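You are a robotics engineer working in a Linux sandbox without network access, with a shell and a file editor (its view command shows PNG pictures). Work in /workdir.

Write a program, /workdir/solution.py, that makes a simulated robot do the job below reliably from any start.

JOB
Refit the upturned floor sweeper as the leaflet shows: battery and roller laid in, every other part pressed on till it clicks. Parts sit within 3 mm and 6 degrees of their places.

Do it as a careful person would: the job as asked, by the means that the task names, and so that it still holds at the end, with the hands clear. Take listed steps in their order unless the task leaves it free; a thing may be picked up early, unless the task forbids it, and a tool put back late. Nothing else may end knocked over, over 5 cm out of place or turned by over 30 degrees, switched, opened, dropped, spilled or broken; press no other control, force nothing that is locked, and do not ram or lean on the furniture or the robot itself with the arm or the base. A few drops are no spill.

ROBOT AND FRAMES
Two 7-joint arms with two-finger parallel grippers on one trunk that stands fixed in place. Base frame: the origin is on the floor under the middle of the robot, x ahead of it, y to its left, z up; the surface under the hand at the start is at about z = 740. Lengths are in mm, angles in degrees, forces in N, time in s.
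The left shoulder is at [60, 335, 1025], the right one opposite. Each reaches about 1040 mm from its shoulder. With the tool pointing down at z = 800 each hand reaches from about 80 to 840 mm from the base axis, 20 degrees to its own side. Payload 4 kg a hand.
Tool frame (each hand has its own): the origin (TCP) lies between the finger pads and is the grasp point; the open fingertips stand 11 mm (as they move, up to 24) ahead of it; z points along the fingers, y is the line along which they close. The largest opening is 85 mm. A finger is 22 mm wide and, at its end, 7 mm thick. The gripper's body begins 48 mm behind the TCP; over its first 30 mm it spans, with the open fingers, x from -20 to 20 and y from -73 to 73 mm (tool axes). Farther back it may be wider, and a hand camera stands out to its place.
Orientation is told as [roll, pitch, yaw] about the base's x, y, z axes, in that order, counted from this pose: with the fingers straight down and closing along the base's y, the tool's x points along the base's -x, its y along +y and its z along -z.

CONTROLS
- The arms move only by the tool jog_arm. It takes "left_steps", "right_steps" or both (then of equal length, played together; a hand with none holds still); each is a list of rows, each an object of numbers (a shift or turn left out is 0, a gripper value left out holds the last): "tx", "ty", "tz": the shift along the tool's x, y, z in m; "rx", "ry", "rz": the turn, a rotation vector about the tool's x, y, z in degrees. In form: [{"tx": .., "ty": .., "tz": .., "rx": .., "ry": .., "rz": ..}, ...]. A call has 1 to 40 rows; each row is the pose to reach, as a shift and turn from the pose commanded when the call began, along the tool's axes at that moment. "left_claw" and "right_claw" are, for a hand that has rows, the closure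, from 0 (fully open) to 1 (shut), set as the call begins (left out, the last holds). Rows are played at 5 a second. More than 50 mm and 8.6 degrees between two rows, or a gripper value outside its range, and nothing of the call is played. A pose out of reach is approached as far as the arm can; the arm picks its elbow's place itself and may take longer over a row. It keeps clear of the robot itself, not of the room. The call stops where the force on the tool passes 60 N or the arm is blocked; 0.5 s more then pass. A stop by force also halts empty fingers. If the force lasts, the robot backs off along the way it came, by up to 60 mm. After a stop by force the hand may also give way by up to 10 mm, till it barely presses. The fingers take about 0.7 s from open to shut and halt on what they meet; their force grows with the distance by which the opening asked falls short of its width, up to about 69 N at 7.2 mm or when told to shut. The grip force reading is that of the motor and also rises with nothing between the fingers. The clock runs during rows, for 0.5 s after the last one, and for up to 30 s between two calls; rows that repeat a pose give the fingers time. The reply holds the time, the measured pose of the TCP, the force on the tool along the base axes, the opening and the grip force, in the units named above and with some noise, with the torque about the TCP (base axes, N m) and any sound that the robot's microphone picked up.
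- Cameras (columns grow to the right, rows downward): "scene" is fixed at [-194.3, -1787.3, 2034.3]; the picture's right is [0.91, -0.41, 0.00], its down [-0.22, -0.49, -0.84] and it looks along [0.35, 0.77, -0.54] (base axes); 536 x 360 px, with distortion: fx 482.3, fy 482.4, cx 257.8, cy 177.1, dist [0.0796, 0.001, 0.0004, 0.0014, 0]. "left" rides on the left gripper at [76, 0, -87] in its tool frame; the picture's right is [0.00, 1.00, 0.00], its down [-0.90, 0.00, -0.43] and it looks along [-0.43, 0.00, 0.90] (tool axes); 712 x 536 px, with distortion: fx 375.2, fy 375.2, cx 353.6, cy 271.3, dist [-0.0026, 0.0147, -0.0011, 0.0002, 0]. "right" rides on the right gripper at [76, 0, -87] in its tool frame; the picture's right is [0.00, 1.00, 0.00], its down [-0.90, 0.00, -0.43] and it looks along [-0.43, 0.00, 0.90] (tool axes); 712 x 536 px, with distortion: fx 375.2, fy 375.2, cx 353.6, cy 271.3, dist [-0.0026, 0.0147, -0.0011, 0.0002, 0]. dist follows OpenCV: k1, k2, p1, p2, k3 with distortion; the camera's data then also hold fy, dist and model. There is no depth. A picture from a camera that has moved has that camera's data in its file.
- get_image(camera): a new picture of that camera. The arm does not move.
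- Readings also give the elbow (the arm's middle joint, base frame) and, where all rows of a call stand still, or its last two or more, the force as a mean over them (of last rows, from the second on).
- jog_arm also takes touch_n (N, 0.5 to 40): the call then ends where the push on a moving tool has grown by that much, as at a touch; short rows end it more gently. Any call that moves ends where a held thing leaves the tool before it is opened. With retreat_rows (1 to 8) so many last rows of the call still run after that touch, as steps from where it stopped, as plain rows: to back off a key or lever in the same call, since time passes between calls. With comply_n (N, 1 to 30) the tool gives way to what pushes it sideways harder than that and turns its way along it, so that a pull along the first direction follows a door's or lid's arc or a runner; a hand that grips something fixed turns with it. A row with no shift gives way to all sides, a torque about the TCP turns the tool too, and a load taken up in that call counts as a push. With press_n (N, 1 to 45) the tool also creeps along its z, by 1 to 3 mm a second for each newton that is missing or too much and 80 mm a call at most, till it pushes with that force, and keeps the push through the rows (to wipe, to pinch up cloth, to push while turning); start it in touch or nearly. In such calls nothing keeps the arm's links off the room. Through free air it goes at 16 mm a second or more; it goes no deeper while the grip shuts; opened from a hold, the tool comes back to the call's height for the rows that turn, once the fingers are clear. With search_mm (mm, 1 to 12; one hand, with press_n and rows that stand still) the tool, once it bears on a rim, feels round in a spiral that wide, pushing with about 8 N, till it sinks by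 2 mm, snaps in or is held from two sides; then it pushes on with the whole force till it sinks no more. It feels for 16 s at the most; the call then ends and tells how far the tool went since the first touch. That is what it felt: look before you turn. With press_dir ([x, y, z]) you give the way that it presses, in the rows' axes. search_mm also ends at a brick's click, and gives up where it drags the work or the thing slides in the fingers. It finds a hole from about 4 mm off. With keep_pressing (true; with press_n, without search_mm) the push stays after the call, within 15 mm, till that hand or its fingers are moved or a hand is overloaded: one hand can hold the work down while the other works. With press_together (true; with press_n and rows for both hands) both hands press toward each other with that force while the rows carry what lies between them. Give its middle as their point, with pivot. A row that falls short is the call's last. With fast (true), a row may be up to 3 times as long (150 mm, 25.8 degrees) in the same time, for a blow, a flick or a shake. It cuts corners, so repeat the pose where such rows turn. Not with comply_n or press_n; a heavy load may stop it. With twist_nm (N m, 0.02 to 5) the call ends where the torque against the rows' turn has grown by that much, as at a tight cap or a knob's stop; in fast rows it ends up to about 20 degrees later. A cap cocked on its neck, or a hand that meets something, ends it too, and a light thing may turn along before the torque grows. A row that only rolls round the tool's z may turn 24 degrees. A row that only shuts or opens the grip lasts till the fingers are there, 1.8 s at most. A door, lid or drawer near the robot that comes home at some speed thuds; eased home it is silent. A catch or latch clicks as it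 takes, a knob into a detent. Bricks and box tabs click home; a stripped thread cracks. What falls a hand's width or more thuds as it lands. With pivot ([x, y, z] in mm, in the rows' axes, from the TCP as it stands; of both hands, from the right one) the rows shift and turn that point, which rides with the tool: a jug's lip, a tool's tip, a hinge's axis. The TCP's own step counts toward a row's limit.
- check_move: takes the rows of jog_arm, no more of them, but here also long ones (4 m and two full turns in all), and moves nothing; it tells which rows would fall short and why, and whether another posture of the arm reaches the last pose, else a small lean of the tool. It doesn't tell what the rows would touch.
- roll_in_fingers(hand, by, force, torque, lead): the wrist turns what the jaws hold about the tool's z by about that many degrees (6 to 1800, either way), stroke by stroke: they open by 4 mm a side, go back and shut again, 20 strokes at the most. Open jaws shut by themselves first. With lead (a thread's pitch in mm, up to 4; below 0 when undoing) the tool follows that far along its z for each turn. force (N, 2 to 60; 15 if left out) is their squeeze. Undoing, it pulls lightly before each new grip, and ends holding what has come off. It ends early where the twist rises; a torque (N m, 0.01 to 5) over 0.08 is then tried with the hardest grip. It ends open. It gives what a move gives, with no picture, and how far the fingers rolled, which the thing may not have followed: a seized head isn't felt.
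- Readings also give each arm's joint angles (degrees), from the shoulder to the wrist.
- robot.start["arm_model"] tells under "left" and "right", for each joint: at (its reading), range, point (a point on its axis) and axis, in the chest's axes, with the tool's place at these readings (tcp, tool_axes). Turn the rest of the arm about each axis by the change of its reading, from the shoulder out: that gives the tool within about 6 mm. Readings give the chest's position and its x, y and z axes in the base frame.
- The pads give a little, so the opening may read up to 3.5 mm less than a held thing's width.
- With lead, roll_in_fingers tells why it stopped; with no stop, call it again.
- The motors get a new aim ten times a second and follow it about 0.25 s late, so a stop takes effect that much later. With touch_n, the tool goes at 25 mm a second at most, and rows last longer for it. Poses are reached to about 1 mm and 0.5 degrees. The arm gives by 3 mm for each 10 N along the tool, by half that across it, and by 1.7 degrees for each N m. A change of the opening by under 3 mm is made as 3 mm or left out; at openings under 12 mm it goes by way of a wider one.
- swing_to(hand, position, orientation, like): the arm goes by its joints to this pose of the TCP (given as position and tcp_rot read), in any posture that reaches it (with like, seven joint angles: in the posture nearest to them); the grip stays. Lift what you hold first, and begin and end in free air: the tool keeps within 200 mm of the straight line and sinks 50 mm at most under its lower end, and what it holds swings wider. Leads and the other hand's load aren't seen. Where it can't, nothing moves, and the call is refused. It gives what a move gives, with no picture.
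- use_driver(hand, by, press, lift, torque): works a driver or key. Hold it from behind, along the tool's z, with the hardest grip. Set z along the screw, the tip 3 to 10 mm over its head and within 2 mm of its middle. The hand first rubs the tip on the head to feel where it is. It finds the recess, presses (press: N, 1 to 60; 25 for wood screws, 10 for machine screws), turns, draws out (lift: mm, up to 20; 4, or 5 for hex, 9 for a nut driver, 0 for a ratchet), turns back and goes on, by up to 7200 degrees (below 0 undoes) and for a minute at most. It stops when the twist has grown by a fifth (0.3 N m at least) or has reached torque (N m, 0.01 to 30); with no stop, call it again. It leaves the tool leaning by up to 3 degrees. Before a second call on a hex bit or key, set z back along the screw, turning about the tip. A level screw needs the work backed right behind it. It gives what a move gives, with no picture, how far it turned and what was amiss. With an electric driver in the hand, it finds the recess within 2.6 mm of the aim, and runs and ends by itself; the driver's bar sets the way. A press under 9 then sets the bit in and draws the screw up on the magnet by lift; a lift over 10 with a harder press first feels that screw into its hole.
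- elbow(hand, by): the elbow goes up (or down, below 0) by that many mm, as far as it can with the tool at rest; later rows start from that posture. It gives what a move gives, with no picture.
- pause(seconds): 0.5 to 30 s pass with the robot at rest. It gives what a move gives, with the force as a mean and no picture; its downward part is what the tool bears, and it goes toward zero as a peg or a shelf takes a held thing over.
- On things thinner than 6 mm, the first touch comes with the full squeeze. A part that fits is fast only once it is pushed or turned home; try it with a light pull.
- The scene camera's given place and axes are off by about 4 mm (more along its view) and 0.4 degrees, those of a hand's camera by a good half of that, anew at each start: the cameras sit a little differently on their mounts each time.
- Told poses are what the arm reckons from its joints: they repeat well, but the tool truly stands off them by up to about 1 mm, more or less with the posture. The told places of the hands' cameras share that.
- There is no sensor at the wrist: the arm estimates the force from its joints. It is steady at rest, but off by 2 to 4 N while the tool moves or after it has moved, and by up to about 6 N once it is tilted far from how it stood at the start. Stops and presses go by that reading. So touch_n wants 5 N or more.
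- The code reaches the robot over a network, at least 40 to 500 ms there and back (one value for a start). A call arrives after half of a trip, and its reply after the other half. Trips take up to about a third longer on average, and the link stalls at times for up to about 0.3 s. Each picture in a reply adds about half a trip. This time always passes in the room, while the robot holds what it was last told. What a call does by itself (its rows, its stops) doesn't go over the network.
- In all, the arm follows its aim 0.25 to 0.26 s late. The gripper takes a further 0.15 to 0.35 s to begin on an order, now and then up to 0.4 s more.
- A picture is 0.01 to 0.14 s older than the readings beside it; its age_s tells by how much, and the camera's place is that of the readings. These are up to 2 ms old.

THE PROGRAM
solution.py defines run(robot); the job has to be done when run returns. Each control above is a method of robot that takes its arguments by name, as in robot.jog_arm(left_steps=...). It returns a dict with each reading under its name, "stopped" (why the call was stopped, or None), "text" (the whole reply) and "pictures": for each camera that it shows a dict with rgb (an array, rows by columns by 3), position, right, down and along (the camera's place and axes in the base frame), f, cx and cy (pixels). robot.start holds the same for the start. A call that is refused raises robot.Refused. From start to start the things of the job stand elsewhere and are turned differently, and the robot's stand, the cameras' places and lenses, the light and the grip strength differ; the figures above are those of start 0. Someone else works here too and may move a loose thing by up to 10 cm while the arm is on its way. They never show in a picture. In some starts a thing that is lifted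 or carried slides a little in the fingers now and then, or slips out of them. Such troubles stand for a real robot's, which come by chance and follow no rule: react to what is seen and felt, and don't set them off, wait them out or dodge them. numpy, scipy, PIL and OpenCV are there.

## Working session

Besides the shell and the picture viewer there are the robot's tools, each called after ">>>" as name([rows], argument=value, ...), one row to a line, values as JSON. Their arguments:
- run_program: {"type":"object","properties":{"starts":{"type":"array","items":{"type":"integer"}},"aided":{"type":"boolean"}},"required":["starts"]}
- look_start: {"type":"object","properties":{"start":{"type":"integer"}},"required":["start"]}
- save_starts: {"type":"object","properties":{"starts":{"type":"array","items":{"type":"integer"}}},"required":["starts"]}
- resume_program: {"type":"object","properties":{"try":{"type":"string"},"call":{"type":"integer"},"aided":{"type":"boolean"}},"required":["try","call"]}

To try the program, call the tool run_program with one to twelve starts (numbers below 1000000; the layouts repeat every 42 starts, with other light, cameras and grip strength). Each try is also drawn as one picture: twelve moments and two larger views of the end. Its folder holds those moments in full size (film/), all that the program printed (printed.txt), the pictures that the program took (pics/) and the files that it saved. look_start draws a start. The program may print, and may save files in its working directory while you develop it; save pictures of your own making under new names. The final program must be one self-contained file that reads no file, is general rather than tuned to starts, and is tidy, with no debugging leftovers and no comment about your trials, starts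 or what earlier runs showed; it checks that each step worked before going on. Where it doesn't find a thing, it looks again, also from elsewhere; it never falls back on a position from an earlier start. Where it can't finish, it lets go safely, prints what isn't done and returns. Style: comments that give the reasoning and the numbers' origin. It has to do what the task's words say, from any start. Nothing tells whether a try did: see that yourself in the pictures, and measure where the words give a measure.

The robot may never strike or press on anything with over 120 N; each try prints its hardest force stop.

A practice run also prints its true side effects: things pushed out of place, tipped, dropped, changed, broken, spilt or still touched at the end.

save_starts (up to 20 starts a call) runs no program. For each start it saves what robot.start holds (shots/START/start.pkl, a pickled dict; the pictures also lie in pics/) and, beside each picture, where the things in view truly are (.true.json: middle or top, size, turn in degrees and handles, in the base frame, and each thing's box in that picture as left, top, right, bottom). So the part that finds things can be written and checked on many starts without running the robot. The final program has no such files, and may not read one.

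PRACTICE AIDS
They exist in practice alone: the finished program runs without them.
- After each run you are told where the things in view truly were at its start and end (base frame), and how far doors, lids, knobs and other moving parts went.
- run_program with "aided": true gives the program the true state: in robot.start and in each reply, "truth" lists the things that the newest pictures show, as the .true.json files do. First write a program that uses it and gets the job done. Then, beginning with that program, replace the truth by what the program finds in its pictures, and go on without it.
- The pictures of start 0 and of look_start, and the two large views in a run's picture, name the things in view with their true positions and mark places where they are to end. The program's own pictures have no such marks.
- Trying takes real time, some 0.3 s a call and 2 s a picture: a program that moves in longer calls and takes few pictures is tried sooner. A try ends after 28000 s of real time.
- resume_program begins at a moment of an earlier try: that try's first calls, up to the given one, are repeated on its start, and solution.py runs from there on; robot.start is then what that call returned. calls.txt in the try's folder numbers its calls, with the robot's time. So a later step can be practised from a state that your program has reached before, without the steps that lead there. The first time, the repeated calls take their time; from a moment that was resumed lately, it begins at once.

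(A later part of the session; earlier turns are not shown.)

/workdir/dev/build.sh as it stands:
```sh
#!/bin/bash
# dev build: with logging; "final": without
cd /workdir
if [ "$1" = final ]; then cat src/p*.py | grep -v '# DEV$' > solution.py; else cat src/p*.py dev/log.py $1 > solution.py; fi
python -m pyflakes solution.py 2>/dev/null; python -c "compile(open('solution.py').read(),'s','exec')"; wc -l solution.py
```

```bash
cd /workdir && cat src/p4_search.py
```

```text
# ----------------------------------------------------------------------------
# The table's relief, and the search for a thing on it in any pose.
# ----------------------------------------------------------------------------
def disk(radius):
    return cv2.getStructuringElement(cv2.MORPH_ELLIPSE, (2 * radius + 1,) * 2)


class Terrain:
    """The height of the table and of the given things on it, on a 1 mm grid."""

    CORNER, SHAPE = np.array([100, -900]), (1100, 1800)

    def __init__(self, things=()):
        self.height = np.full(self.SHAPE, TABLE, np.float32)
        self.grown = {}
        for model, T in sorted(things, key=lambda thing: thing[0] is not SWEEPER):
            for hull in model.hulls:
                self.add(ConvexHull(apply(T, hull.points[hull.vertices])))
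            if model is LEAFLET:  # it would topple at a touch, so it counts as standing more upright too
                self.add(ConvexHull(apply(T, wedge(0))))
            for outline, depth in WELLS if model is SWEEPER else ():
                corners = 16 * (apply(T, outline)[:, :2] - self.CORNER)[:, ::-1]
                cv2.fillPoly(self.height, [corners.round().astype(np.int32)], T[2, 3] - depth, shift=4)

    def add(self, hull):
        low = (hull.min_bound[:2] - self.CORNER).astype(int).clip(0, self.SHAPE)
        high = (hull.max_bound[:2] - self.CORNER + 2).astype(int).clip(0, self.SHAPE)
        if (high <= low).any():
            return
        x, y = np.ogrid[low[0]:high[0], low[1]:high[1]]
        inside = np.zeros(high - low, np.uint8)
        outline = cv2.convexHull((16 * (hull.points[:, :2] - self.CORNER - low))[:, ::-1].round().astype(np.int32))
        cv2.fillConvexPoly(inside, outline, 1, shift=4)
        top = np.full(high - low, hull.max_bound[2])
        for a, b, c, d in np.unique(hull.equations[hull.equations[:, 2] > 0.1].round(4), axis=0):
            top = np.minimum(top, -(a * (x + self.CORNER[0]) + b * (y + self.CORNER[1]) + d) / c)
        patch = self.height[low[0]:high[0], low[1]:high[1]]
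        np.maximum(patch, top, out=patch, where=inside > 0)

    def under(self, points, radius=0):
        """The greatest height within the radius of each point; the least, for a radius below 0."""
        if radius not in self.grown:
            self.grown[radius] = (cv2.dilate if radius > 0 else cv2.erode)(self.height, disk(abs(radius)))
        x, y = ((points[..., k] - (self.CORNER[k] - 0.5)).astype(int).clip(0, self.SHAPE[k] - 1) for k in (0, 1))
        return self.grown[radius][x, y]


SPREAD, PIXELS = 1.4, 420  # a plan view reaches 54 degrees from straight down, at 2.5 mm a pixel from 380 mm


def resized(image, count):
    method = cv2.INTER_AREA if count < len(image) else cv2.INTER_LINEAR
    return cv2.resize(np.float32(image), (count, count), interpolation=method)


def plan_view(view, colours, blockers):
    """A picture's features as a camera in its place would see them looking straight down.

    The channels are a weight and, times that, the edges' strength as a vector at twice
    their direction's angle, and the chances of the colours. What shows a blocker has no weight.
    """
    slants = ((np.arange(140) + 0.5) / 70 - 1) * SPREAD
    rays = np.dstack([*np.meshgrid(slants, slants, indexing="ij"), -np.ones((140, 140))])
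    points = view.frame[:3, 3] + (view.frame[2, 3] - TABLE) * rays.reshape(-1, 3)
    if view.plan is None:
        rgb = sample(view.rgb, resized(view.pixels(points).reshape(140, 140, 2), 2 * PIXELS))
        slopes, brightness = slopes_of(rgb)
        doubled = -sum((slopes[..., 3 + k] + 1j * slopes[..., k]) ** 2 for k in range(3))
        contrast = (np.sqrt(abs(doubled)) - 1.5 * view.grain).clip(0) / brightness
        edges = doubled / (abs(doubled) + 1e-12) * contrast / (contrast + 0.02)
        view.plan = packed(np.dstack([resized(edges.real, PIXELS), resized(edges.imag, PIXELS),
                                      colour_chances(resized(rgb, PIXELS), view.camera.white)]), np.int8)
    seen = cv2.erode(view.sees(points, blockers).reshape(140, 140).astype(np.uint8), disk(1))
    weight = resized(seen / (rays ** 2).sum(2) ** 2, PIXELS)[..., None]  # slanting sights count less
    channels = [0, 1] + [2 + COLOURS.index(colour) for colour in colours]
    return np.dstack([weight, view.plan[..., channels] * (weight / 127)])


class Evidence:
    """The mean of what several pictures show at each point of a box over the table: edges and some colours.

    Where a surface really is, the pictures agree; above and below it they blur each other.
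    """

    STEP = np.float32([3, 3, 6])

    def __init__(self, views, colours, low, high, blockers=()):
        self.views, self.low = views, np.float32(low)
        self.shape = ((np.array(high) - low) / self.STEP).astype(int) + 1
        self.means = np.zeros((self.shape[2], *self.shape[:2], 3 + len(colours)), np.float32)  # as plan_view's channels
        for view in views:
            plan, eye = plan_view(view, colours, blockers), view.frame[:3, 3]
            for layer, z in zip(self.means, low[2] + self.STEP[2] * np.arange(self.shape[2])):
                scale = PIXELS / 2 / SPREAD / max(eye[2] - z, 20)
                x, y = (self.low[:2] - eye[:2]) * scale + PIXELS / 2 - 0.5
                layer += cv2.warpAffine(plan, np.array([[self.STEP[1] * scale, 0, y], [0, self.STEP[0] * scale, x]]),
                                        layer.shape[1::-1], flags=cv2.INTER_LINEAR | cv2.WARP_INVERSE_MAP)
        self.means /= self.means[..., :1] + 0.2

    def patch(self):
        """The points of the table that have the first colour, and how far it stretches around each."""
        bare = self.means[round((TABLE - self.low[2]) / self.STEP[2]), ..., 3] > 0.4
        bare = cv2.morphologyEx(np.uint8(bare), cv2.MORPH_CLOSE, disk(2))
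        around = cv2.distanceTransform(np.pad(bare, 1), cv2.DIST_L2, 3)[1:-1, 1:-1] * self.STEP[0]
        return np.c_[np.argwhere(bare) * self.STEP[:2] + self.low[:2], np.zeros(bare.sum())], around[bare > 0]

    def cells(self, points):
        """Where the channels of each point begin in the flattened means."""
        x, y, z = (((points[..., k] - self.low[k]) / self.STEP[k] + 0.5).astype(np.int32).clip(0, self.shape[k] - 1)
                   for k in range(3))
        return ((z * self.shape[0] + x) * self.shape[1] + y) * self.means.shape[3]


class Template:
    """What a model in one attitude looks like from above: edges, colours, and a rim without them."""

    def __init__(self, model, attitude, ceiling):
        self.frame = attitude @ shift(*-model.middle)
        self.foot = apply(self.frame, model.corners)[:, 2].min()
        eye = 1e5 * attitude[2, :3]
        count = int(np.clip(model.radius / 2, 35, 90))

        def some(index, points):
            index = index[apply(self.frame, points[index])[:, 2] < self.foot + ceiling]
            return RANDOM.choice(index, count, replace=len(index) < count)

        edges = model.seen_edges(eye)
        steps = model.steps @ attitude[:3, :3].T
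        edges = some(edges[abs(unit(steps[edges])[:, 2]) < 0.95], model.points)
        patches = some(model.seen_patches(eye), model.patches)
        rim = np.repeat(model.points[edges], 12, 0)
        rim += 6 * unit(RANDOM.normal(size=rim.shape) * (1, 1, 0)) @ attitude[:3, :3]
        rim = rim[some(np.flatnonzero(~model.hides(rim - eye / 300, eye, 4.0)), rim)]
        nearest = np.linalg.norm(rim[:, None] - model.patches[patches], axis=2).argmin(1)
        self.points = np.float32(apply(self.frame, np.vstack([model.points[edges], model.patches[patches], rim])))
        self.turns = np.exp(-2j * np.arctan2(steps[edges, 1], steps[edges, 0])).astype(np.complex64)
        colours = np.array([3 + model.colours.index(colour) for colour in model.patch_colours[patches]])
        self.colours, self.count = np.r_[colours, colours[nearest]], count

    def poses(self, states):
        """A state is a place, a lean (a rotation vector about x and y) and a yaw."""
        lean, yaw = (np.float32(Rotation.from_rotvec(states[:, 3:] * axes).as_matrix()) for axes in (X + Y, Z))
        return lean @ yaw, np.float32(states[:, :3])

    def scores(self, states, evidence):
        if len(states) > 3000:  # in batches, to spare memory
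            return np.r_[self.scores(states[:3000], evidence), self.scores(states[3000:], evidence)]
        rotations, places = self.poses(states)
        cells = evidence.cells((rotations.reshape(-1, 3) @ self.points.T).reshape(len(states), 3, -1).swapaxes(1, 2)
                               + places[:, None])
        edges = evidence.means.take(cells[:, :self.count] + 1) + 1j * evidence.means.take(cells[:, :self.count] + 2)
        colours = evidence.means.take(cells[:, self.count:] + self.colours)
        # Edges count most, as colours shift with the light. The model's colour on the rim counts against it.
        return (2 * (edges @ self.turns * np.exp(-2j * states[:, 5])).real
                + colours @ np.repeat([1.0, -0.6], self.count)) / self.count


def guesses(model, attitude, evidence, terrain, lean):
    """Likely poses of a model near one attitude, bred from random ones: (score, pose) pairs."""
    template = Template(model, attitude, evidence.shape[2] * evidence.STEP[2] - 10)
    count = 20000
    states = RANDOM.normal(size=(count, 6)) * (0, 0, 3, lean, lean, 0)
    states[:, 5] = RANDOM.uniform(-np.pi, np.pi, count)
    # Each first guess lays one of the model's patches on a spot that stands out in the model's main colour.
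    chance = evidence.means[..., np.bincount(template.colours).argmax()].max(0).astype(float)
    chance = (chance - cv2.blur(chance, (int(model.radius) + 10,) * 2)).clip(0.01) ** 3
    cells = RANDOM.choice(chance.size, count, p=chance.ravel() / chance.sum())
    spots = evidence.low[:2] + np.transpose(np.unravel_index(cells, chance.shape)) * evidence.STEP[:2]
    patches = template.points[template.count + RANDOM.integers(template.count, size=count)]
    states[:, :2] = spots - np.einsum("nij,nj->ni", template.poses(states)[0], patches)[:, :2]
    ground = np.where(RANDOM.random(count) < 0.5, terrain.under(states, 12), terrain.under(spots))
    in_hole = RANDOM.integers(2, size=count) * (attitude[2, 2] > 0.99)
    states[:, 2] += ground - template.foot - model.peg * in_hole
    twist = min(8 / model.radius, 0.3)  # radians that move the model's rim about as far as a step in place does
    for size in (1.0, 0.8, 0.6, 0.4, 0.3, 0.2, None):
        scores = template.scores(states, evidence)
        order = np.argsort(-scores)[:4000]
        # Only the best of each place and yaw lives on, which keeps the guesses varied.
        niches = np.round(states[order][:, [0, 1, 5]] / (30, 30, 0.5)) @ (1, 1e2, 1e4)
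        order = order[np.sort(np.unique(niches, return_index=True)[1])[:120 if size else 12]]
        states = states[order]
        if size:
            children = np.repeat(states, 24, 0)
            children += size * RANDOM.normal(size=children.shape) * (6, 6, 5, *[twist * (lean > 0)] * 2, twist)
            states = np.vstack([states, children])
    return [(score, pose(place, rotation) @ template.frame)
            for score, rotation, place in zip(scores[order], *template.poses(states))]


def attitudes(model):
    """Ways a model may lie: a cube's 26 directions up, faces first, less twins and towers."""
    ups = []
    for up in sorted(itertools.product((0, 1, -1), repeat=3), key=lambda v: np.abs(v).sum())[1:]:
        low = np.ptp(model.corners @ unit(up)) < 110
        if low and all(angle(twin[:3, :3] @ up, other) > 20 for twin in model.twins for other in ups):
            ups.append(up)
    return [swing(up, Z) for up in ups]


def nearest_twin(model, T, goal):
    return min((T @ twin for twin in model.twins), key=lambda twin: apart(twin, goal)[1])


def alike(model, A, B, limit):
    """Whether two poses of a model are within the limit of each other, in mm and in degrees."""
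    turned = np.einsum("ij,kij->k", A[:3, :3].T @ B[:3, :3], np.array(model.twins)[:, :3, :3]).max()  # 1 + 2 cos
    return np.linalg.norm((A - B)[:3, 3]) < limit and turned > 1 + 2 * np.cos(np.radians(limit))


def closest_views(views, point, blockers, count=5):
    seeing = [view for view in views if view.sees(point[None], blockers)[0]]
    return sorted(seeing, key=lambda view: np.linalg.norm(view.frame[:3, 3] - point))[:count]


def rests(model, T, terrain, slack):
    """Whether a model touches the ground without sinking into it. Its pegs may stand in holes."""
    points = apply(T, model.patches)
    sunk = (terrain.under(points, -slack) - points[:, 2]).max() - model.peg * (T[2, 2] > 0.95)
    return sunk < slack and (points[:, 2] - terrain.under(points, slack)).min() < slack


# Faint edges and shade keep a true pose's rating between 0.55 and 0.9; chance edges give up to about 0.45.
SURE, CERTAIN = 0.5, 0.7


def rating(model, T, views, blockers):
    """How well the pictures bear a pose out, from 0 to 1."""
    return 0.75 * edge_support(model, T, views, blockers)[0] + 0.25 * colour_support(model, T, views, blockers)


def merit(model, T, views, blockers):
    """Among rival poses at one place, the true one explains the most edge length."""
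    share, length = edge_support(model, T, views, blockers)
    return (share - 0.5) * length


def levelled(model, T):
    """The pose set flat on the table."""
    return shift(*T[:2, 3], TABLE - model.corners[:, 2].min()) @ turn(Z, heading(T[:3, 0]))


def settled(model, T, terrain):
    """Poses that lie flat on the ground, if T is within 16 degrees of that: on the pegs, or with them in holes."""
    up, middle = np.round(0.52 * T[2, :3]), apply(T, model.middle)
    if not up.any():
        return []
    T = shift(*middle) @ swing(T[:3, :3] @ up, Z) @ shift(*-middle) @ T
    points = apply(T, np.vstack([model.corners, model.patches]))
    gap = (points[:, 2] - terrain.under(points, -3)).min()
    return [shift(z=-gap - depth) @ T for depth in {0, model.peg * (up[2] > 0)}]


def resting_fit(model, starts, views, known, terrain, tumbles):
    """The best pose at rest that fits from the starts give, as a list of no or one (rating, pose) pair.

    While it is in doubt, it is tumbled at random and fitted again: guesses hardly tell how a small thing lies.
    """
    best, most, rated, flats = None, -np.inf, 0, []
    for k in range(len(starts) + tumbles):
        if k < len(starts):
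            T = starts[k]
        elif best is None or not 0.2 < rated < CERTAIN:
            break
        else:
            tumble = np.r_[0, 0, 0, RANDOM.normal(size=3) * 12 / model.radius]
            T = nudged(best @ shift(*model.middle), tumble) @ shift(*-model.middle)
        T = fit(model, T, views, stiffness(10, 10, 5, 8, 8, 10), blockers=known)
        new = [flat for flat in settled(model, T, terrain) if not any(alike(model, flat, other, 3) for other in flats)]
        flats += new
        for T in [T] + [fit(model, flat, views, FLAT, blockers=known) for flat in new]:
            if rests(model, T, terrain, 4) and (worth := merit(model, T, views, known)) > most:
                best, most, rated = T, worth, rating(model, T, views, known)
    return [] if best is None else [(rated, best)]


def flat_fit(model, starts, views, known):
    """The best flat pose that fits from the starts give, with its rating."""
    def best(starts):
        return max((fit(model, T, views, FLAT, blockers=known) for T in starts),
                   key=lambda T: merit(model, T, views, known))

    # Front and back look alike, and the round sweeper half fits in any yaw. A fit finds the yaw from 4 degrees off.
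    T = best(best(starts) @ np.array(turns(48 if model is SWEEPER else 2)))
    return rating(model, T, views, known), levelled(model, T)


def search(model, evidence, known, lean, hints=()):
    """Poses of a model that the pictures bear out, one for each place: (rating, pose), best first.

    Lean is the spread of the guesses' tilt in radians, or 0 for a thing that stands flat on the table.
    Hints are poses to try besides the search's own guesses.
    """
    terrain = Terrain(known)
    ranked = sorted((guess for way in (attitudes(model) if lean else [np.eye(4)])
                     for guess in guesses(model, way, evidence, terrain, lean)), key=lambda guess: -guess[0])
    places = {}
    for T in [*hints, *(T for _, T in ranked)]:
        T = T if lean else levelled(model, T)
        if rests(model, T, terrain, 9):
            spot = apply(T, model.middle)
            spot = next((p for p in places if np.linalg.norm(spot - p) < max(25, 0.7 * model.radius)), tuple(spot))
            if not any(alike(model, T, other, 12) for other in places.setdefault(spot, [])):
                places[spot].append(T)
    found = []
    for spot, rivals in list(places.items())[:10]:
        if lean:
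            close = closest_views(evidence.views, spot + 5 * Z, known)
            found += resting_fit(model, rivals[:8], close, known, terrain, tumbles=30 * (len(found) < 2))
        else:
            found.append(flat_fit(model, rivals[:8], evidence.views, known))
        if found and found[-1][0] > CERTAIN:
            break
    return sorted(found, key=lambda pair: -pair[0])
```

```bash
cd /workdir && cat dev/x_drop.py && cat dev/dsum.py && du -sh runs && df -h . | tail -1
```

```text
# experiment: every part is dropped once on its first carry
_move, _fit_in = Job.move, Job.fit_in
_dropped, _rng = set(), np.random.default_rng()
def _mv(self, arm, path, **options):
    thing = arm.held
    if thing and id(thing) not in _dropped and len(path) > 9 and not options:
        _dropped.add(id(thing))
        r = np.array([np.linalg.norm((apply(T @ arm.hold, thing.model.middle) - self.scene.sweeper.pose[:3, 3])[:2]) for T in path])
        gap = np.flatnonzero((r > 130) & (r < 200))
        k = _rng.choice(gap) if len(gap) and _rng.random() < 0.55 else _rng.integers(4, min(15, len(path)))
        k = int(np.clip(k, 3, len(path) - 1))
        _move(self, arm, path[:k - 1])
        arm.jog(path[k - 1:k + 2], width=min(OPENING, arm.width + 25))
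        thing.pose = path[k] @ arm.hold; arm.held = None
        note("DROP", thing.part.name, int(k), len(path), thing.pose)
        raise Lost("dropped on purpose")
    return _move(self, arm, path, **options)
def _fi(self, thing):
    try:
        _fit_in(self, thing)
    except Trouble as t:
        note("FAILED", t); print("FAILED", t, "at call", self.robot._n)
        self.free_hands()
Job.move, Job.fit_in = _mv, _fi
import sys,re,glob
for d in sorted(glob.glob(f'/workdir/runs/{sys.argv[1]}*')):
    n=0; out=[]; cur=None
    for l in open(d+'/log.txt').read().splitlines():
        m=re.match(r'(\d+) ',l)
        if m:
            n=m[1]
            if cur is not None and 'STOP' in l and 'as was asked' not in l and 'sank' not in l: cur.append('STOP'+n+('slip' if 'left the tool' in l else ''))
            continue
        w=l.split()
        if w[1]=='DROP': cur=[f"{n}:{w[2][:5]}{w[3][:2] if not w[3].isdigit() else ''}"]; out.append(cur)
        elif cur is None: continue
        elif w[1]=='route': cur.append('w'+re.search(r' (?:left|right) (\d+)',l)[1])
        elif w[1]=='NUDGE': cur.append('NUDGE'+n)
        elif w[1]=='TROUBLE' and 'purpose' not in l and 'no grip' not in l: cur.append('!'+''.join(x[0] for x in w[2:])[-6:])
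        elif w[1]=='TROUBLE' and 'no grip' in l: cur.append('-')
        elif w[1]=='FAILED': cur.append('FAILED'+n)
    print(d.split('/')[-1][4:],' | '.join(' '.join(c) for c in out if len(c)>int(sys.argv[2]) or any(x[0] in 'NFS-' for x in c[1:])))
16G	runs
/dev/vda        252G   17G   65G  21% /
```

```bash
cd /workdir && dev/build.sh dev/x_drop.py
```

```text
2128 solution.py
```

>>> run_program(starts=[186,187,188,189,190,191,192,193], aided=true)

```text
start 186: the program ran to its end; ended at 1317 s after 532 calls; force stops 0; side effects: none; picture: runs/035_start186/film.png
truly, at the start (base frame, mm): floor sweeper middle [615.0, -85.0, 775.0], turned -90.0 degrees; battery pack middle [683.0, 175.0, 776.0], turned -90.0 degrees; brush roller middle [481.0, 270.0, 775.0], turned -116.0 degrees; battery cover middle [692.0, -335.0, 761.0], turned -88.0 degrees; roller guard middle [553.0, -442.0, 759.0], turned 2.0 degrees; drive unit middle [462.0, 121.0, 779.0], turned -90.0 degrees; side brush middle [591.0, 175.0, 759.0], turned -90.0 degrees; drive unit middle [462.0, -331.0, 779.0], turned -138.0 degrees; side brush middle [601.0, -338.0, 759.0], turned -88.0 degrees; ball castor middle [797.0, 268.0, 757.0], turned 119.0 degrees; roller board middle [580.0, 210.0, 749.0], turned -90.0 degrees; guard board middle [591.0, -378.0, 749.0], turned -88.0 degrees
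truly, at the end (base frame, mm): floor sweeper middle [617.0, -85.0, 775.0], turned -91.0 degrees; brush roller middle [603.0, -85.0, 802.0], turned -91.0 degrees; battery cover middle [677.0, -86.0, 814.0], turned -91.0 degrees; roller guard middle [603.0, -85.0, 812.0], turned 89.0 degrees; drive unit middle [619.0, 28.0, 806.0], turned 89.0 degrees; side brush middle [717.0, 3.0, 812.0], turned -91.0 degrees; drive unit middle [615.0, -198.0, 806.0], turned 89.0 degrees; side brush middle [714.0, -177.0, 812.0], turned -91.0 degrees; ball castor middle [738.0, -87.0, 815.0], turned 93.0 degrees; guard board middle [591.0, -378.0, 749.0], turned -88.0 degrees
solution.py:1764: UserWarning: Gimbal lock detected. Setting third angle to zero since it is not possible to uniquely determine all angles.
  note("route", part.name, arm.side, width, thing.pose @ grip @ DOWN, goal)  # DEV

start 187: the program ran to its end; ended at 1634 s after 573 calls; force stops 1, the hardest at 60 N; side effects: none; picture: runs/035_start187/film.png
truly, at the start (base frame, mm): floor sweeper middle [540.0, -40.0, 775.0], turned -95.0 degrees; battery pack middle [623.0, 208.0, 776.0], turned -89.0 degrees; brush roller middle [519.0, 330.0, 775.0], turned -137.0 degrees; battery cover middle [629.0, -284.0, 761.0], turned -87.0 degrees; roller guard middle [416.0, -416.0, 759.0], turned -74.0 degrees; drive unit middle [408.0, 210.0, 779.0], turned -88.0 degrees; side brush middle [531.0, 207.0, 759.0], turned -89.0 degrees; drive unit middle [633.0, -410.0, 779.0], turned -40.0 degrees; side brush middle [538.0, -289.0, 759.0], turned -87.0 degrees; ball castor middle [619.0, 305.0, 763.0], turned -89.0 degrees; roller board middle [520.0, 242.0, 749.0], turned -89.0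 degrees; guard board middle [529.0, -330.0, 749.0], turned -87.0 degrees; sweeper leaflet middle [845.0, 41.0, 873.0], turned -96.0 degrees
truly, at the end (base frame, mm): floor sweeper middle [539.0, -38.0, 775.0], turned -95.0 degrees; brush roller middle [526.0, -36.0, 802.0], turned -95.0 degrees; battery cover middle [599.0, -43.0, 814.0], turned 85.0 degrees; roller guard middle [525.0, -37.0, 812.0], turned -95.0 degrees; drive unit middle [549.0, 75.0, 806.0], turned 85.0 degrees; side brush middle [645.0, 43.0, 812.0], turned -95.0 degrees; drive unit middle [530.0, -151.0, 806.0], turned 85.0 degrees; ball castor middle [660.0, -48.0, 815.0], turned -68.0 degrees; guard board middle [529.0, -330.0, 749.0], turned -87.0 degrees; roller board middle [520.0, 242.0, 749.0], turned -90.0 degrees

start 188: the program ran to its end; ended at 1168 s after 482 calls; force stops 0; side effects: none; picture: runs/035_start188/film.png
truly, at the start (base frame, mm): floor sweeper middle [542.0, 12.0, 775.0], turned -89.0 degrees; battery pack middle [624.0, 276.0, 776.0], turned -92.0 degrees; brush roller middle [450.0, 518.0, 757.0], turned 178.0 degrees; battery cover middle [736.0, -240.0, 749.0], turned 173.0 degrees; roller guard middle [502.0, -331.0, 759.0], turned -2.0 degrees; drive unit middle [391.0, 314.0, 779.0], turned -149.0 degrees; side brush middle [531.0, 279.0, 759.0], turned -92.0 degrees; drive unit middle [441.0, -226.0, 788.0], turned -2.0 degrees; side brush middle [556.0, -231.0, 759.0], turned -92.0 degrees; ball castor middle [683.0, 366.0, 755.0], turned 21.0 degrees; guard board middle [544.0, -270.0, 749.0], turned -92.0 degrees; roller board middle [522.0, 314.0, 749.0], turned -92.0 degrees
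truly, at the end (base frame, mm): floor sweeper middle [544.0, 13.0, 775.0], turned -89.0 degrees; brush roller middle [530.0, 13.0, 802.0], turned -89.0 degrees; battery cover middle [604.0, 14.0, 814.0], turned -89.0 degrees; roller guard middle [530.0, 13.0, 812.0], turned 91.0 degrees; drive unit middle [542.0, 126.0, 806.0], turned 91.0 degrees; side brush middle [625.0, 96.0, 812.0], turned 149.0 degrees; drive unit middle [547.0, -100.0, 806.0], turned -89.0 degrees; side brush middle [645.0, -75.0, 812.0], turned -89.0 degrees; ball castor middle [665.0, 15.0, 815.0], turned 4.0 degrees; roller board middle [522.0, 314.0, 749.0], turned -92.0 degrees; guard board middle [544.0, -271.0, 749.0], turned -92.0 degrees
truly, parts that move: pizza box right side turns from 90 (shut) to 0 (open) degrees: 0 at the start, 0 to 0 on the way, 0 at the end; pizza box right front ear turns from 90 (shut) to 0 (open) degrees: -0 at the start, -0 to -0 on the way, -0 at the end; pizza box right back ear turns from 90 (shut) to 0 (open) degrees: 0 at the start, 0 to 0 on the way, 0 at the end
solution.py:1764: UserWarning: Gimbal lock detected. Setting third angle to zero since it is not possible to uniquely determine all angles.
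  note("route", part.name, arm.side, width, thing.pose @ grip @ DOWN, goal)  # DEV

start 189: the program ran to its end; ended at 2092 s after 583 calls; force stops 0; side effects: none; picture: runs/035_start189/film.png
truly, at the start (base frame, mm): floor sweeper middle [585.0, -39.0, 775.0], turned -84.0 degrees; battery pack middle [677.0, 216.0, 776.0], turned -88.0 degrees; brush roller middle [525.0, 307.0, 775.0], turned 2.0 degrees; battery cover middle [744.0, -278.0, 749.0], turned 90.0 degrees; roller guard middle [536.0, -391.0, 759.0], turned 2.0 degrees; drive unit middle [438.0, 191.0, 779.0], turned -118.0 degrees; side brush middle [585.0, 212.0, 759.0], turned -88.0 degrees; drive unit middle [438.0, -304.0, 779.0], turned 122.0 degrees; side brush middle [582.0, -287.0, 759.0], turned -88.0 degrees; ball castor middle [744.0, 413.0, 757.0], turned -7.0 degrees; roller board middle [572.0, 247.0, 749.0], turned -88.0 degrees; guard board middle [573.0, -327.0, 749.0], turned -88.0 degrees
truly, at the end (base frame, mm): floor sweeper middle [585.0, -39.0, 775.0], turned -84.0 degrees; brush roller middle [571.0, -40.0, 802.0], turned -84.0 degrees; battery cover middle [645.0, -33.0, 814.0], turned -84.0 degrees; roller guard middle [546.0, -222.0, 757.0], turned -1.0 degrees; drive unit middle [573.0, 73.0, 806.0], turned 96.0 degrees; side brush middle [674.0, 61.0, 812.0], turned -84.0 degrees; side brush middle [693.0, -118.0, 812.0], turned -84.0 degrees; ball castor middle [706.0, -26.0, 815.0], turned -5.0 degrees; guard board middle [573.0, -327.0, 749.0], turned -87.0 degrees; roller board middle [572.0, 247.0, 749.0], turned -88.0 degrees
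truly, parts that move: pizza box right front ear turns from 90 (shut) to 0 (open) degrees: -0 at the start, -0 to -0 on the way, -0 at the end
FAILED the roller guard would not go into its place at call 322
solution.py:1764: UserWarning: Gimbal lock detected. Setting third angle to zero since it is not possible to uniquely determine all angles.
  note("route", part.name, arm.side, width, thing.pose @ grip @ DOWN, goal)  # DEV

start 190: the program ran to its end; ended at 1162 s after 480 calls; force stops 0; side effects: none; picture: runs/035_start190/film.png
truly, at the start (base frame, mm): floor sweeper middle [543.0, 111.0, 775.0], turned -90.0 degrees; battery pack middle [625.0, 390.0, 776.0], turned -85.0 degrees; brush roller middle [523.0, 466.0, 775.0], turned 1.0 degrees; battery cover middle [654.0, -133.0, 761.0], turned -90.0 degrees; roller guard middle [512.0, -234.0, 759.0], turned 0.0 degrees; drive unit middle [390.0, 321.0, 779.0], turned -131.0 degrees; side brush middle [533.0, 381.0, 759.0], turned -85.0 degrees; drive unit middle [415.0, -153.0, 779.0], turned 171.0 degrees; side brush middle [563.0, -133.0, 759.0], turned -90.0 degrees; ball castor middle [687.0, 514.0, 759.0], turned -118.0 degrees; guard board middle [552.0, -173.0, 749.0], turned -90.0 degrees; roller board middle [519.0, 415.0, 749.0], turned -85.0 degrees; sweeper leaflet middle [841.0, 215.0, 873.0], turned -97.0 degrees
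truly, at the end (base frame, mm): floor sweeper middle [542.0, 111.0, 775.0], turned -90.0 degrees; brush roller middle [529.0, 111.0, 802.0], turned -90.0 degrees; battery cover middle [602.0, 112.0, 814.0], turned -90.0 degrees; roller guard middle [528.0, 111.0, 812.0], turned -90.0 degrees; drive unit middle [541.0, 224.0, 806.0], turned 90.0 degrees; side brush middle [624.0, 193.0, 812.0], turned 149.0 degrees; drive unit middle [543.0, -2.0, 806.0], turned -90.0 degrees; side brush middle [641.0, 22.0, 812.0], turned -91.0 degrees; ball castor middle [663.0, 112.0, 815.0], turned -79.0 degrees; roller board middle [519.0, 415.0, 749.0], turned -85.0 degrees

start 191: the program ran to its end; ended at 1146 s after 475 calls; force stops 0; side effects: none; picture: runs/035_start191/film.png
truly, at the start (base frame, mm): floor sweeper middle [509.0, 79.0, 775.0], turned -91.0 degrees; battery pack middle [617.0, 316.0, 776.0], turned -90.0 degrees; brush roller middle [532.0, 440.0, 775.0], turned -43.0 degrees; battery cover middle [628.0, -175.0, 761.0], turned -87.0 degrees; roller guard middle [541.0, -326.0, 757.0], turned -18.0 degrees; drive unit middle [401.0, 303.0, 779.0], turned -21.0 degrees; side brush middle [525.0, 316.0, 759.0], turned -90.0 degrees; drive unit middle [421.0, -184.0, 788.0], turned 3.0 degrees; side brush middle [537.0, -179.0, 759.0], turned -87.0 degrees; ball castor middle [672.0, 525.0, 757.0], turned 110.0 degrees; roller board middle [514.0, 351.0, 749.0], turned -90.0 degrees; guard board middle [528.0, -219.0, 749.0], turned -87.0 degrees
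truly, at the end (base frame, mm): floor sweeper middle [509.0, 80.0, 775.0], turned -91.0 degrees; brush roller middle [495.0, 80.0, 802.0], turned -91.0 degrees; battery cover middle [569.0, 79.0, 814.0], turned -91.0 degrees; roller guard middle [495.0, 80.0, 812.0], turned 89.0 degrees; drive unit middle [511.0, 193.0, 806.0], turned -91.0 degrees; side brush middle [593.0, 178.0, 812.0], turned 29.0 degrees; drive unit middle [507.0, -33.0, 806.0], turned 89.0 degrees; side brush middle [590.0, -21.0, 812.0], turned 148.0 degrees; ball castor middle [630.0, 78.0, 815.0], turned -147.0 degrees; roller board middle [514.0, 351.0, 749.0], turned -90.0 degrees; guard board middle [528.0, -219.0, 749.0], turned -87.0 degrees
truly, parts that move: pizza box right front ear turns from 90 (shut) to 0 (open) degrees: -0 at the start, -0 to -0 on the way, -0 at the end; pizza box right lid wing turns from 90 (shut) to 0 (open) degrees: 0 at the start, 0 to 0 on the way, 0 at the end; pizza box right side turns from 90 (shut) to 0 (open) degrees: 0 at the start, 0 to 0 on the way, 0 at the end

start 192: the program ran to its end; ended at 1043 s after 435 calls; force stops 0; side effects: none; picture: runs/035_start192/film.png
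truly, at the start (base frame, mm): floor sweeper middle [579.0, 15.0, 775.0], turned -91.0 degrees; battery pack middle [665.0, 272.0, 776.0], turned -87.0 degrees; brush roller middle [512.0, 361.0, 775.0], turned 3.0 degrees; battery cover middle [687.0, -215.0, 761.0], turned -89.0 degrees; roller guard middle [546.0, -318.0, 759.0], turned 1.0 degrees; drive unit middle [423.0, 265.0, 779.0], turned 163.0 degrees; side brush middle [573.0, 267.0, 759.0], turned -87.0 degrees; drive unit middle [480.0, -217.0, 788.0], turned 1.0 degrees; side brush middle [595.0, -216.0, 759.0], turned -89.0 degrees; ball castor middle [667.0, 480.0, 757.0], turned 137.0 degrees; roller board middle [560.0, 301.0, 749.0], turned -87.0 degrees; guard board middle [585.0, -256.0, 749.0], turned -89.0 degrees
truly, at the end (base frame, mm): floor sweeper middle [580.0, 14.0, 775.0], turned -91.0 degrees; brush roller middle [567.0, 14.0, 802.0], turned -90.0 degrees; battery cover middle [640.0, 14.0, 814.0], turned -91.0 degrees; roller guard middle [566.0, 15.0, 812.0], turned 89.0 degrees; drive unit middle [581.0, 127.0, 806.0], turned 89.0 degrees; side brush middle [680.0, 103.0, 812.0], turned -91.0 degrees; drive unit middle [579.0, -99.0, 806.0], turned -90.0 degrees; side brush middle [678.0, -77.0, 812.0], turned -90.0 degrees; ball castor middle [701.0, 13.0, 815.0], turned 26.0 degrees; roller board middle [560.0, 301.0, 749.0], turned -87.0 degrees; guard board middle [585.0, -256.0, 749.0], turned -89.0 degrees

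start 193: the program ran to its end; ended at 1392 s after 536 calls; force stops 0; side effects: none; picture: runs/035_start193/film.png
truly, at the start (base frame, mm): floor sweeper middle [535.0, -30.0, 775.0], turned -90.0 degrees; battery pack middle [633.0, 225.0, 776.0], turned -90.0 degrees; brush roller middle [476.0, 375.0, 772.0], turned -90.0 degrees; battery cover middle [627.0, -272.0, 761.0], turned -89.0 degrees; roller guard middle [486.0, -376.0, 759.0], turned 1.0 degrees; drive unit middle [397.0, 177.0, 779.0], turned -148.0 degrees; side brush middle [541.0, 225.0, 759.0], turned -90.0 degrees; drive unit middle [432.0, -293.0, 779.0], turned 104.0 degrees; side brush middle [535.0, -273.0, 759.0], turned -89.0 degrees; ball castor middle [597.0, 433.0, 757.0], turned 127.0 degrees; roller board middle [530.0, 260.0, 749.0], turned -90.0 degrees; guard board middle [525.0, -313.0, 749.0], turned -89.0 degrees; sweeper leaflet middle [842.0, 18.0, 873.0], turned -81.0 degrees
truly, at the end (base frame, mm): floor sweeper middle [536.0, -30.0, 775.0], turned -90.0 degrees; brush roller middle [522.0, -30.0, 802.0], turned -90.0 degrees; battery cover middle [596.0, -30.0, 814.0], turned -90.0 degrees; roller guard middle [522.0, -30.0, 812.0], turned 90.0 degrees; drive unit middle [536.0, 83.0, 806.0], turned 90.0 degrees; side brush middle [635.0, 60.0, 812.0], turned -90.0 degrees; drive unit middle [536.0, -143.0, 806.0], turned -90.0 degrees; side brush middle [634.0, -120.0, 812.0], turned -90.0 degrees; ball castor middle [657.0, -30.0, 815.0], turned 148.0 degrees; guard board middle [525.0, -313.0, 749.0], turned -89.0 degrees; roller board middle [530.0, 260.0, 749.0], turned -90.0 degrees
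```

```bash
cd /workdir && python dev/dsum.py 035 4; grep -c DROP runs/035_*/log.txt | tr '\n' ' '; cat runs/035_start187/printed.txt | head; cat dev/peek.py dev/sh.sh; grep -n "STOP" runs/035_start187/log.txt | grep -v "as was asked" | cut -c1-260
```

```text
start186 168:rollegu w57 !rglotp w57 w57 STOP195slip !gsootf w57 STOP211slip !gsootf w57 w57 !ginwiw w57 w61 | 273:driveun w61 STOP286slip !usootf w61 w20 w61 | 393:ballca w34 w34 STOP439 w25
start187 70:batteco w50 w11 !cinwiw w11 w33 | 191:rollegu w57 !rgdngi w57 w61 | 391:ballca w34 STOP408slip !csootf w8 w34 w25 | 463:sidebr w25 w25 STOP489 !pintmo w25 !binwiw w25 w25
start188 115:rolle NUDGE125 - w33 w33 w57 | 374:sidebr w25 w25 STOP398slip !pintmo w25 !binwiw w25 w25
start189 152:rollegu - - - - - - - - - - - - - - - - - - - - - - - - FAILED322 w61 !uinwiw w61
start190 157:rollegu NUDGE166 - w57 w61 | 375:sidebr w25 w25 !binwiw w25 w25 w25
start191 
start192 
start193 72:batteco w38 !otbcap w11 w33 | 171:rollegu w57 STOP186slip !gsootf w57 !rgdngi w57 w61 | 319:driveun w61 !uinwiw w61 w20 w34 | 437:sidebr w25 w4 !binwiw w25 w25
runs/035_start186/log.txt:9 runs/035_start187/log.txt:9 runs/035_start188/log.txt:9 runs/035_start189/log.txt:9 runs/035_start190/log.txt:9 runs/035_start191/log.txt:9 runs/035_start192/log.txt:9 runs/035_start193/log.txt:9 import sys,pickle,glob,re,numpy as np,cv2
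exec(open('/workdir/dev/tools.py').read())
ims=[]
for a in sys.argv[1:]:
    run,n,name=a.split(':'); n=int(n)
    ns=sorted(int(re.search(r'v(\d+)',f)[1]) for f in glob.glob(f'/workdir/runs/{run}/v*.pkl')); ns=[k for k in ns if k<=n][-2:]
    L=open(f'/workdir/runs/{run}/log.txt').read().split(f'\n{n+1} ')[0]
    m=re.findall(r'# (?:found|refit) '+name+r'[a-z ]* [\d.]+ <(\[.*?\]) (\[.*?\])>',L)[-1]; T=rpy(eval(m[0]),eval(m[1]))
    model=[p.model for p in PARTS if p.name.startswith(name)][-1 if name=='roller g' else 0]
    st=pickle.load(open(f'/workdir/runs/{run}/start.pkl','rb'))
    for k in ns:
        side,p,tr=pickle.load(open(f'/workdir/runs/{run}/v{k}.pkl','rb')); v=View(p,Camera(st['pictures'][side],tool_of(st,side)),85)
        im=overlay(model,T,v,size=310,pad=max(1.3,75/model.radius)); cv2.putText(im,f"{run[-3:]} v{k}",(2,12),0,.45,(0,255,255)); ims.append(im)
    print(a,m,[(t['centre']) for t in tr or [] if t['name'].replace('brush roller','roller').startswith(name)])
grid(ims,4)
#!/bin/bash
# sh.sh run from to : compact log
sed -n "/^$2 /,/^$3 /p" /workdir/runs/$1/log.txt | sed -e 's/jog_arm //; s/steps=/n/; s/ el=[0-9]*//; s/, /,/g; s/press_dir=[^ ]* //; s/get_image . camera=.*/IMG/; s/stopped in row/row/; s/the force on the tool changed by as much as was asked.*/TOUCH/; s/ t=[0-9.]*//' | cut -c1-${4:-210}
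629:408 jog_arm r steps=39 t=1176.0 p=[659.2, -10.3, 855.3] r=[-1.7, 27.0, 144.1] F=[2.7, 0.0, 0.4] w=19.9 j=[25, 58, -34, 62, 60, 70, -103] STOP stopped in row 5 (right hand): the held thing left the tool; the commanded pose is now the measured one {'stopped 
746:489 jog_arm l steps=1 claw=1.00 t=1423.0 p=[459.7, 480.3, 781.8] r=[-0.1, -22.6, -90.1] F=[-0.5, 0.1, 2.9] w=0.0 j=[3, 63, 66, 100, -66, 86, -4] STOP stopped in row 1 (left hand): the force on the tool passed its limit at 60 N (the readings are from after 
```

```bash
cd /workdir && dev/sh.sh 035_start187 478 500 230; dev/sh.sh 035_start187 555 573 200 | tail -22; python dev/peek.py 035_start189:160:"roller g" 035_start187:484:side
```

```text
478 l n1 claw=1.00 p=[604.7,132.7,771.6] r=[0.6,54.2,80.3] F=[0.8,-0.8,0.2] w=24.9 j=[1,67,12,73,-64,79,142]
479 l n23 p=[458.1,437.3,785.4] r=[0.4,-35.1,90.0] F=[0.0,0.0,0.3] w=24.4 j=[47,58,58,116,-22,30,104]
480 l n9 touch_n=8 p=[457.6,436.2,772.9] r=[0.4,-35.1,90.0] F=[0.0,-0.7,0.9] w=24.4 j=[46,59,56,116,-22,28,104] STOP row 7 (left hand): TOUCH
# down [0.5,0.2,-9.7]
481 l n1 claw=0.61 p=[457.6,436.2,772.9] r=[0.4,-35.1,90.0] F=[0.3,-0.7,0.1] w=33.3 j=[46,59,56,116,-22,28,104]
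482 l n3 p=[458.2,416.1,801.6] r=[0.3,-35.1,90.0] F=[-1.5,0.3,1.7] w=33.3 j=[50,56,59,115,-20,34,101]
483 l n5 claw=0.00 p=[457.7,416.4,821.6] r=[0.4,-35.1,90.0] F=[0.3,-0.4,0.6] w=84.8 j=[51,54,61,115,-18,36,101]
# state side brush [441.1,-52.4,69.9,64.6] False
# route side brush left 25.40 <[457.5,469.9,777.2] [-0.4,-24.9,-89.6]> <[634.0,44.1,810.0] [0.0,0.0,-94.9]>
484 l n31 p=[458.2,477.0,855.1] r=[0.1,0.1,-111.2] F=[-1.3,-1.0,0.4] w=84.8 j=[25,54,80,108,-57,71,5]
485 l n11 p=[458.0,484.3,824.0] r=[-0.4,-25.2,-89.8] F=[-0.1,-0.2,0.5] w=84.8 j=[1,59,67,98,-62,92,-6]
486 IMG
# refit side brush 0.58 <[459.1,458.5,757.2] [67.5,-0.2,179.6]> [10.2,2.5]
487 l n5 claw=0.47 p=[458.7,491.0,805.4] r=[-0.5,-22.3,-90.3] F=[-0.5,0.9,0.5] w=45.9 j=[2,61,68,98,-64,89,-5]
488 l n8 touch_n=10 p=[459.1,478.6,777.5] r=[-0.6,-22.3,-90.3] F=[0.5,-0.4,0.7] w=45.9 j=[3,63,66,100,-66,86,-4]
489 l n1 claw=1.00 p=[459.7,480.3,781.8] r=[-0.1,-22.6,-90.1] F=[-0.5,0.1,2.9] w=0.0 j=[3,63,66,100,-66,86,-4] STOP row 1 (left hand): the force on the tool passed its limit at 60 N (the readings are from after the stop); the comm
# TROUBLE the left arm did not get through: row 1 (left hand): the force on the tool passed its limit at 60 N (the readings are from after the stop); the commanded pose is now the measured one
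490 l n1 claw=0.89 p=[460.2,480.7,781.7] r=[0.0,-22.7,-90.1] F=[0.8,0.4,4.3] w=10.1 j=[3,63,66,100,-66,86,-4] {'stops so far': '1,the hardest at 60 N'}
491 l n3 p=[458.9,494.4,812.3] r=[0.0,-22.6,-90.1] F=[1.2,0.0,0.2] w=10.1 j=[2,60,67,98,-63,89,-5] {'stops so far': '1,the hardest at 60 N'}
492 l n5 claw=0.00 p=[459.3,493.6,832.3] r=[0.0,-22.5,-90.0] F=[0.5,-0.9,0.4] w=85.1 j=[2,58,69,98,-62,91,-6] {'stops so far': '1,the hardest at 60 N'}
# state side brush [449.7,-52.8,67.5,61.1] False
# route side brush left 25.40 <[459.3,478.8,779.7] [-0.4,-52.5,-90.1]> <[634.0,44.1,810.0] [0.0,0.0,-94.9]>
493 l n10 p=[459.0,507.4,815.9] r=[-0.1,-52.5,-90.5] F=[0.5,-0.9,0.4] w=85.1 j=[-29,64,35,77,-54,103,-12] {'stops so far': '1,the hardest at 60 N'}
494 IMG
# refit side brush 0.35 <[455.5,458.2,755.6] [67.7,-0.6,-176.1]> [3.9,4.3]
# TROUBLE the side brush is not where it was
495 l n30 p=[437.6,455.1,923.6] r=[4.8,14.2,109.5] F=[0.2,-1.7,-0.2] w=85.1 j=[-26,24,4,102,-17,62,110] {'stops so far': '1,the hardest at 60 N'}
496 l n14 p=[428.1,432.7,969.8] r=[0.2,-0.2,40.3] F=[-0.4,-1.1,0.3] w=85.1 j=[-23,15,-9,104,3,61,152] {'stops so far': '1,the hardest at 60 N'}
497 IMG
498 l n20 p=[497.3,444.2,970.2] r=[-0.3,0.1,160.0] F=[-1.2,-0.4,-0.2] w=85.1 j=[-4,23,16,92,-7,65,41] {'stops so far': '1,the hardest at 60 N'}
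499 IMG
500 l n20 p=[451.9,498.5,970.0] r=[0.0,0.1,-80.2] F=[-0.3,0.5,0.3] w=85.1 j=[9,24,45,98,-18,66,-58] {'stops so far': '1,the hardest at 60 N'}
# down [-0.5,0.3,-0.4]
560 r n1 claw=0.85 p=[603.2,-102.4,836.3] r=[-0.4,58.8,115.1] F=[2.1,-1.0,-0.8] w=12.9 j=[37,70,-24,61,71,98,-139] {'stops so far': '1,the hardest at 60 N'}
561 r n3 p=[590.8,-75.6,854.5] r=[-0.5,58.8,115.0] F=[0.2,-1.0,-1.4] w=12.9 j=[40,69,-24,57,70,101,-138] {'stops so far': '1,the hardest at 60 N'}
562 r n5 claw=0.00 p=[590.7,-75.5,873.9] r=[-0.5,58.9,115.1] F=[-0.3,-1.3,-1.4] w=85.1 j=[40,67,-24,57,70,102,-136] {'stops so far': '1,the hardest at 60 N'}
563 IMG
# sweeper 0.82 <[539.1,-37.2,810.1] [-0.0,-0.1,-95.0]> [0.7,0.3]
# refit side brush 0.76 <[619.1,-135.6,809.6] [-0.2,-0.0,25.7]> [1.3,0.7]
# state side brush [1.1,-0.7,0.1,0.7] False
564 r n18 p=[618.5,-134.6,877.1] r=[-0.1,-0.3,149.5] F=[0.7,-0.3,-1.4] w=85.1 j=[-4,59,-57,66,47,78,-78] {'stops so far': '1,the hardest at 60 N'}
565 IMG
# sweeper 0.80 <[539.1,-38.2,810.1] [0.1,-0.2,-94.8]> [1.0,0.2]
566 r n6 claw=1.00 p=[619.9,-135.4,856.1] r=[-0.3,0.0,150.0] F=[1.8,-2.4,-0.6] w=0.0 j=[-5,60,-58,68,49,76,-79] {'stops so far': '1,the hardest at 60 N'}
567 r n6 touch_n=8 p=[620.2,-135.1,848.0] r=[-0.3,0.0,150.0] F=[3.2,-3.8,0.8] w=0.0 j=[-5,61,-57,68,49,74,-79] STOP row 6 (right hand): TOUCH
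568 r n8 press_n=45 p=[620.2,-135.4,846.6] r=[-0.7,0.5,150.0] F=[-9.0,-8.9,44.1] w=0.0 j=[-5,60,-56,69,49,73,-79] {'heard': 'snap','stops so far': '1,the hardest at 60 N'}
569 r n5 press_n=4 p=[620.4,-135.4,847.0] r=[-0.4,0.1,150.0] F=[1.3,-2.8,3.7] w=0.0 j=[-5,60,-56,68,48,74,-78] {'stops so far': '1,the hardest at 60 N'}
570 r n3 p=[619.7,-135.1,879.4] r=[-0.4,0.1,150.0] F=[1.6,-1.9,-0.7] w=0.0 j=[-4,58,-56,66,46,77,-77] {'stops so far': '1,the hardest at 60 N'}
571 r n5 claw=0.00 p=[619.6,-135.4,900.0] r=[-0.4,0.0,149.9] F=[1.5,-2.1,-2.7] w=85.1 j=[-4,56,-56,65,45,79,-76] {'stops so far': '1,the hardest at 60 N'}
572 IMG
# sweeper 0.81 <[539.1,-38.2,810.7] [-0.1,-0.1,-94.8]> [0.7,0.2]
# refit side brush 0.73 <[619.1,-135.3,810.6] [-0.1,-0.1,-94.4]> [0.2,0.4]
# state side brush [0.2,-0.0,0.0,0.4] True
573 r n20 p=[381.8,-480.8,1079.5] r=[-0.1,0.4,-89.8] F=[1.0,-1.7,-1.5] w=85.1 j=[-72,55,-118,92,51,111,54] {'stops so far': '1,the hardest at 60 N'}
035_start189:160:roller g ('[535.7, -391.0, 758.2]', '[-0.2, 0.2, -177.5]') [[546.0, -222.0, 757.0]]
035_start187:484:side ('[601.8, 118.3, 758.9]', '[159.2, -0.5, 169.7]') [[611.0, 112.0, 756.0], [538.0, -289.0, 759.0]]
```

View /workdir/tmp/a.png

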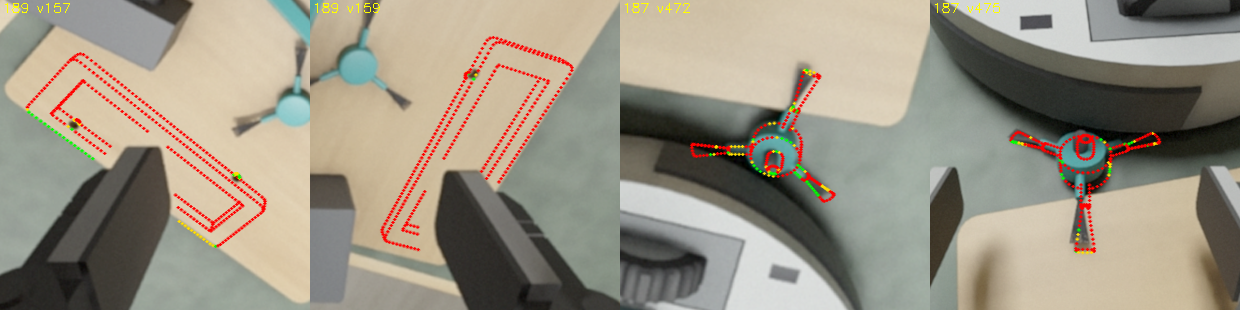

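```bash
cd /workdir && dev/sh.sh 035_start189 152 176 200 | grep -v "^[0-9]* [lr] n" | head -20; sed -i 's/(?:found|refit) '"'"'+name+r'"'"'\[a-z \]\* \[\\d.\]+ </(?:found|refit) '"'"'+name+r'"'"'[a-z ]* [\\d.]+ </' dev/peek.py; python dev/peek.py 035_start189:168:"roller g"
```

```text
# DROP roller guard 7 17 <[551.7,-230.0,828.7] [0.1,0.1,-134.2]>
# TROUBLE dropped on purpose
157 IMG
159 IMG
161 IMG
# found roller guard 0.75 <[546.3,-222.2,756.1] [26.6,2.1,179.4]> 0.00 <[570.6,-40.8,810.0] [0.0,0.0,-83.8]>
# found side brush 0.76 <[571.0,-286.0,757.6] [-0.2,-0.6,161.8]> 0.12 <[680.9,-124.8,810.0] [0.0,-0.0,-72.4]>
# found side brush 0.24 <[554.4,-233.0,782.2] [-140.0,-82.0,55.5]> 0.22 <[667.4,-177.0,819.8] [-68.4,-72.0,14.1]>
# found side brush 0.18 <[592.5,-221.2,772.4] [90.0,0.0,7.6]> 0.18 <[524.0,-226.8,780.9] [-176.3,-71.9,108.2]>
# state roller guard [183.0,-53.9,26.7,83.2] False
# TROUBLE no grip leads the roller guard to its seat
164 IMG
166 IMG
168 IMG
# found roller guard 0.76 <[546.2,-222.2,756.2] [26.5,2.2,179.4]> 0.00 <[570.5,-40.7,810.0] [0.0,0.0,-83.8]>
# found side brush 0.27 <[543.7,-213.1,780.2] [83.1,-28.3,7.7]> 0.21 <[570.9,-211.4,765.6] [-90.0,-0.0,-178.2]>
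# found side brush 0.27 <[574.2,-216.0,779.7] [-73.8,-10.0,-177.3]> 0.26 <[535.5,-224.1,780.9] [-102.1,90.0,167.1]>
# state roller guard [183.1,-53.8,26.6,83.2] False
# TROUBLE no grip leads the roller guard to its seat
171 IMG
035_start189:168:roller g ('[546.2, -222.2, 756.2]', '[26.5, 2.2, 179.4]') [[546.0, -222.0, 757.0]]
```

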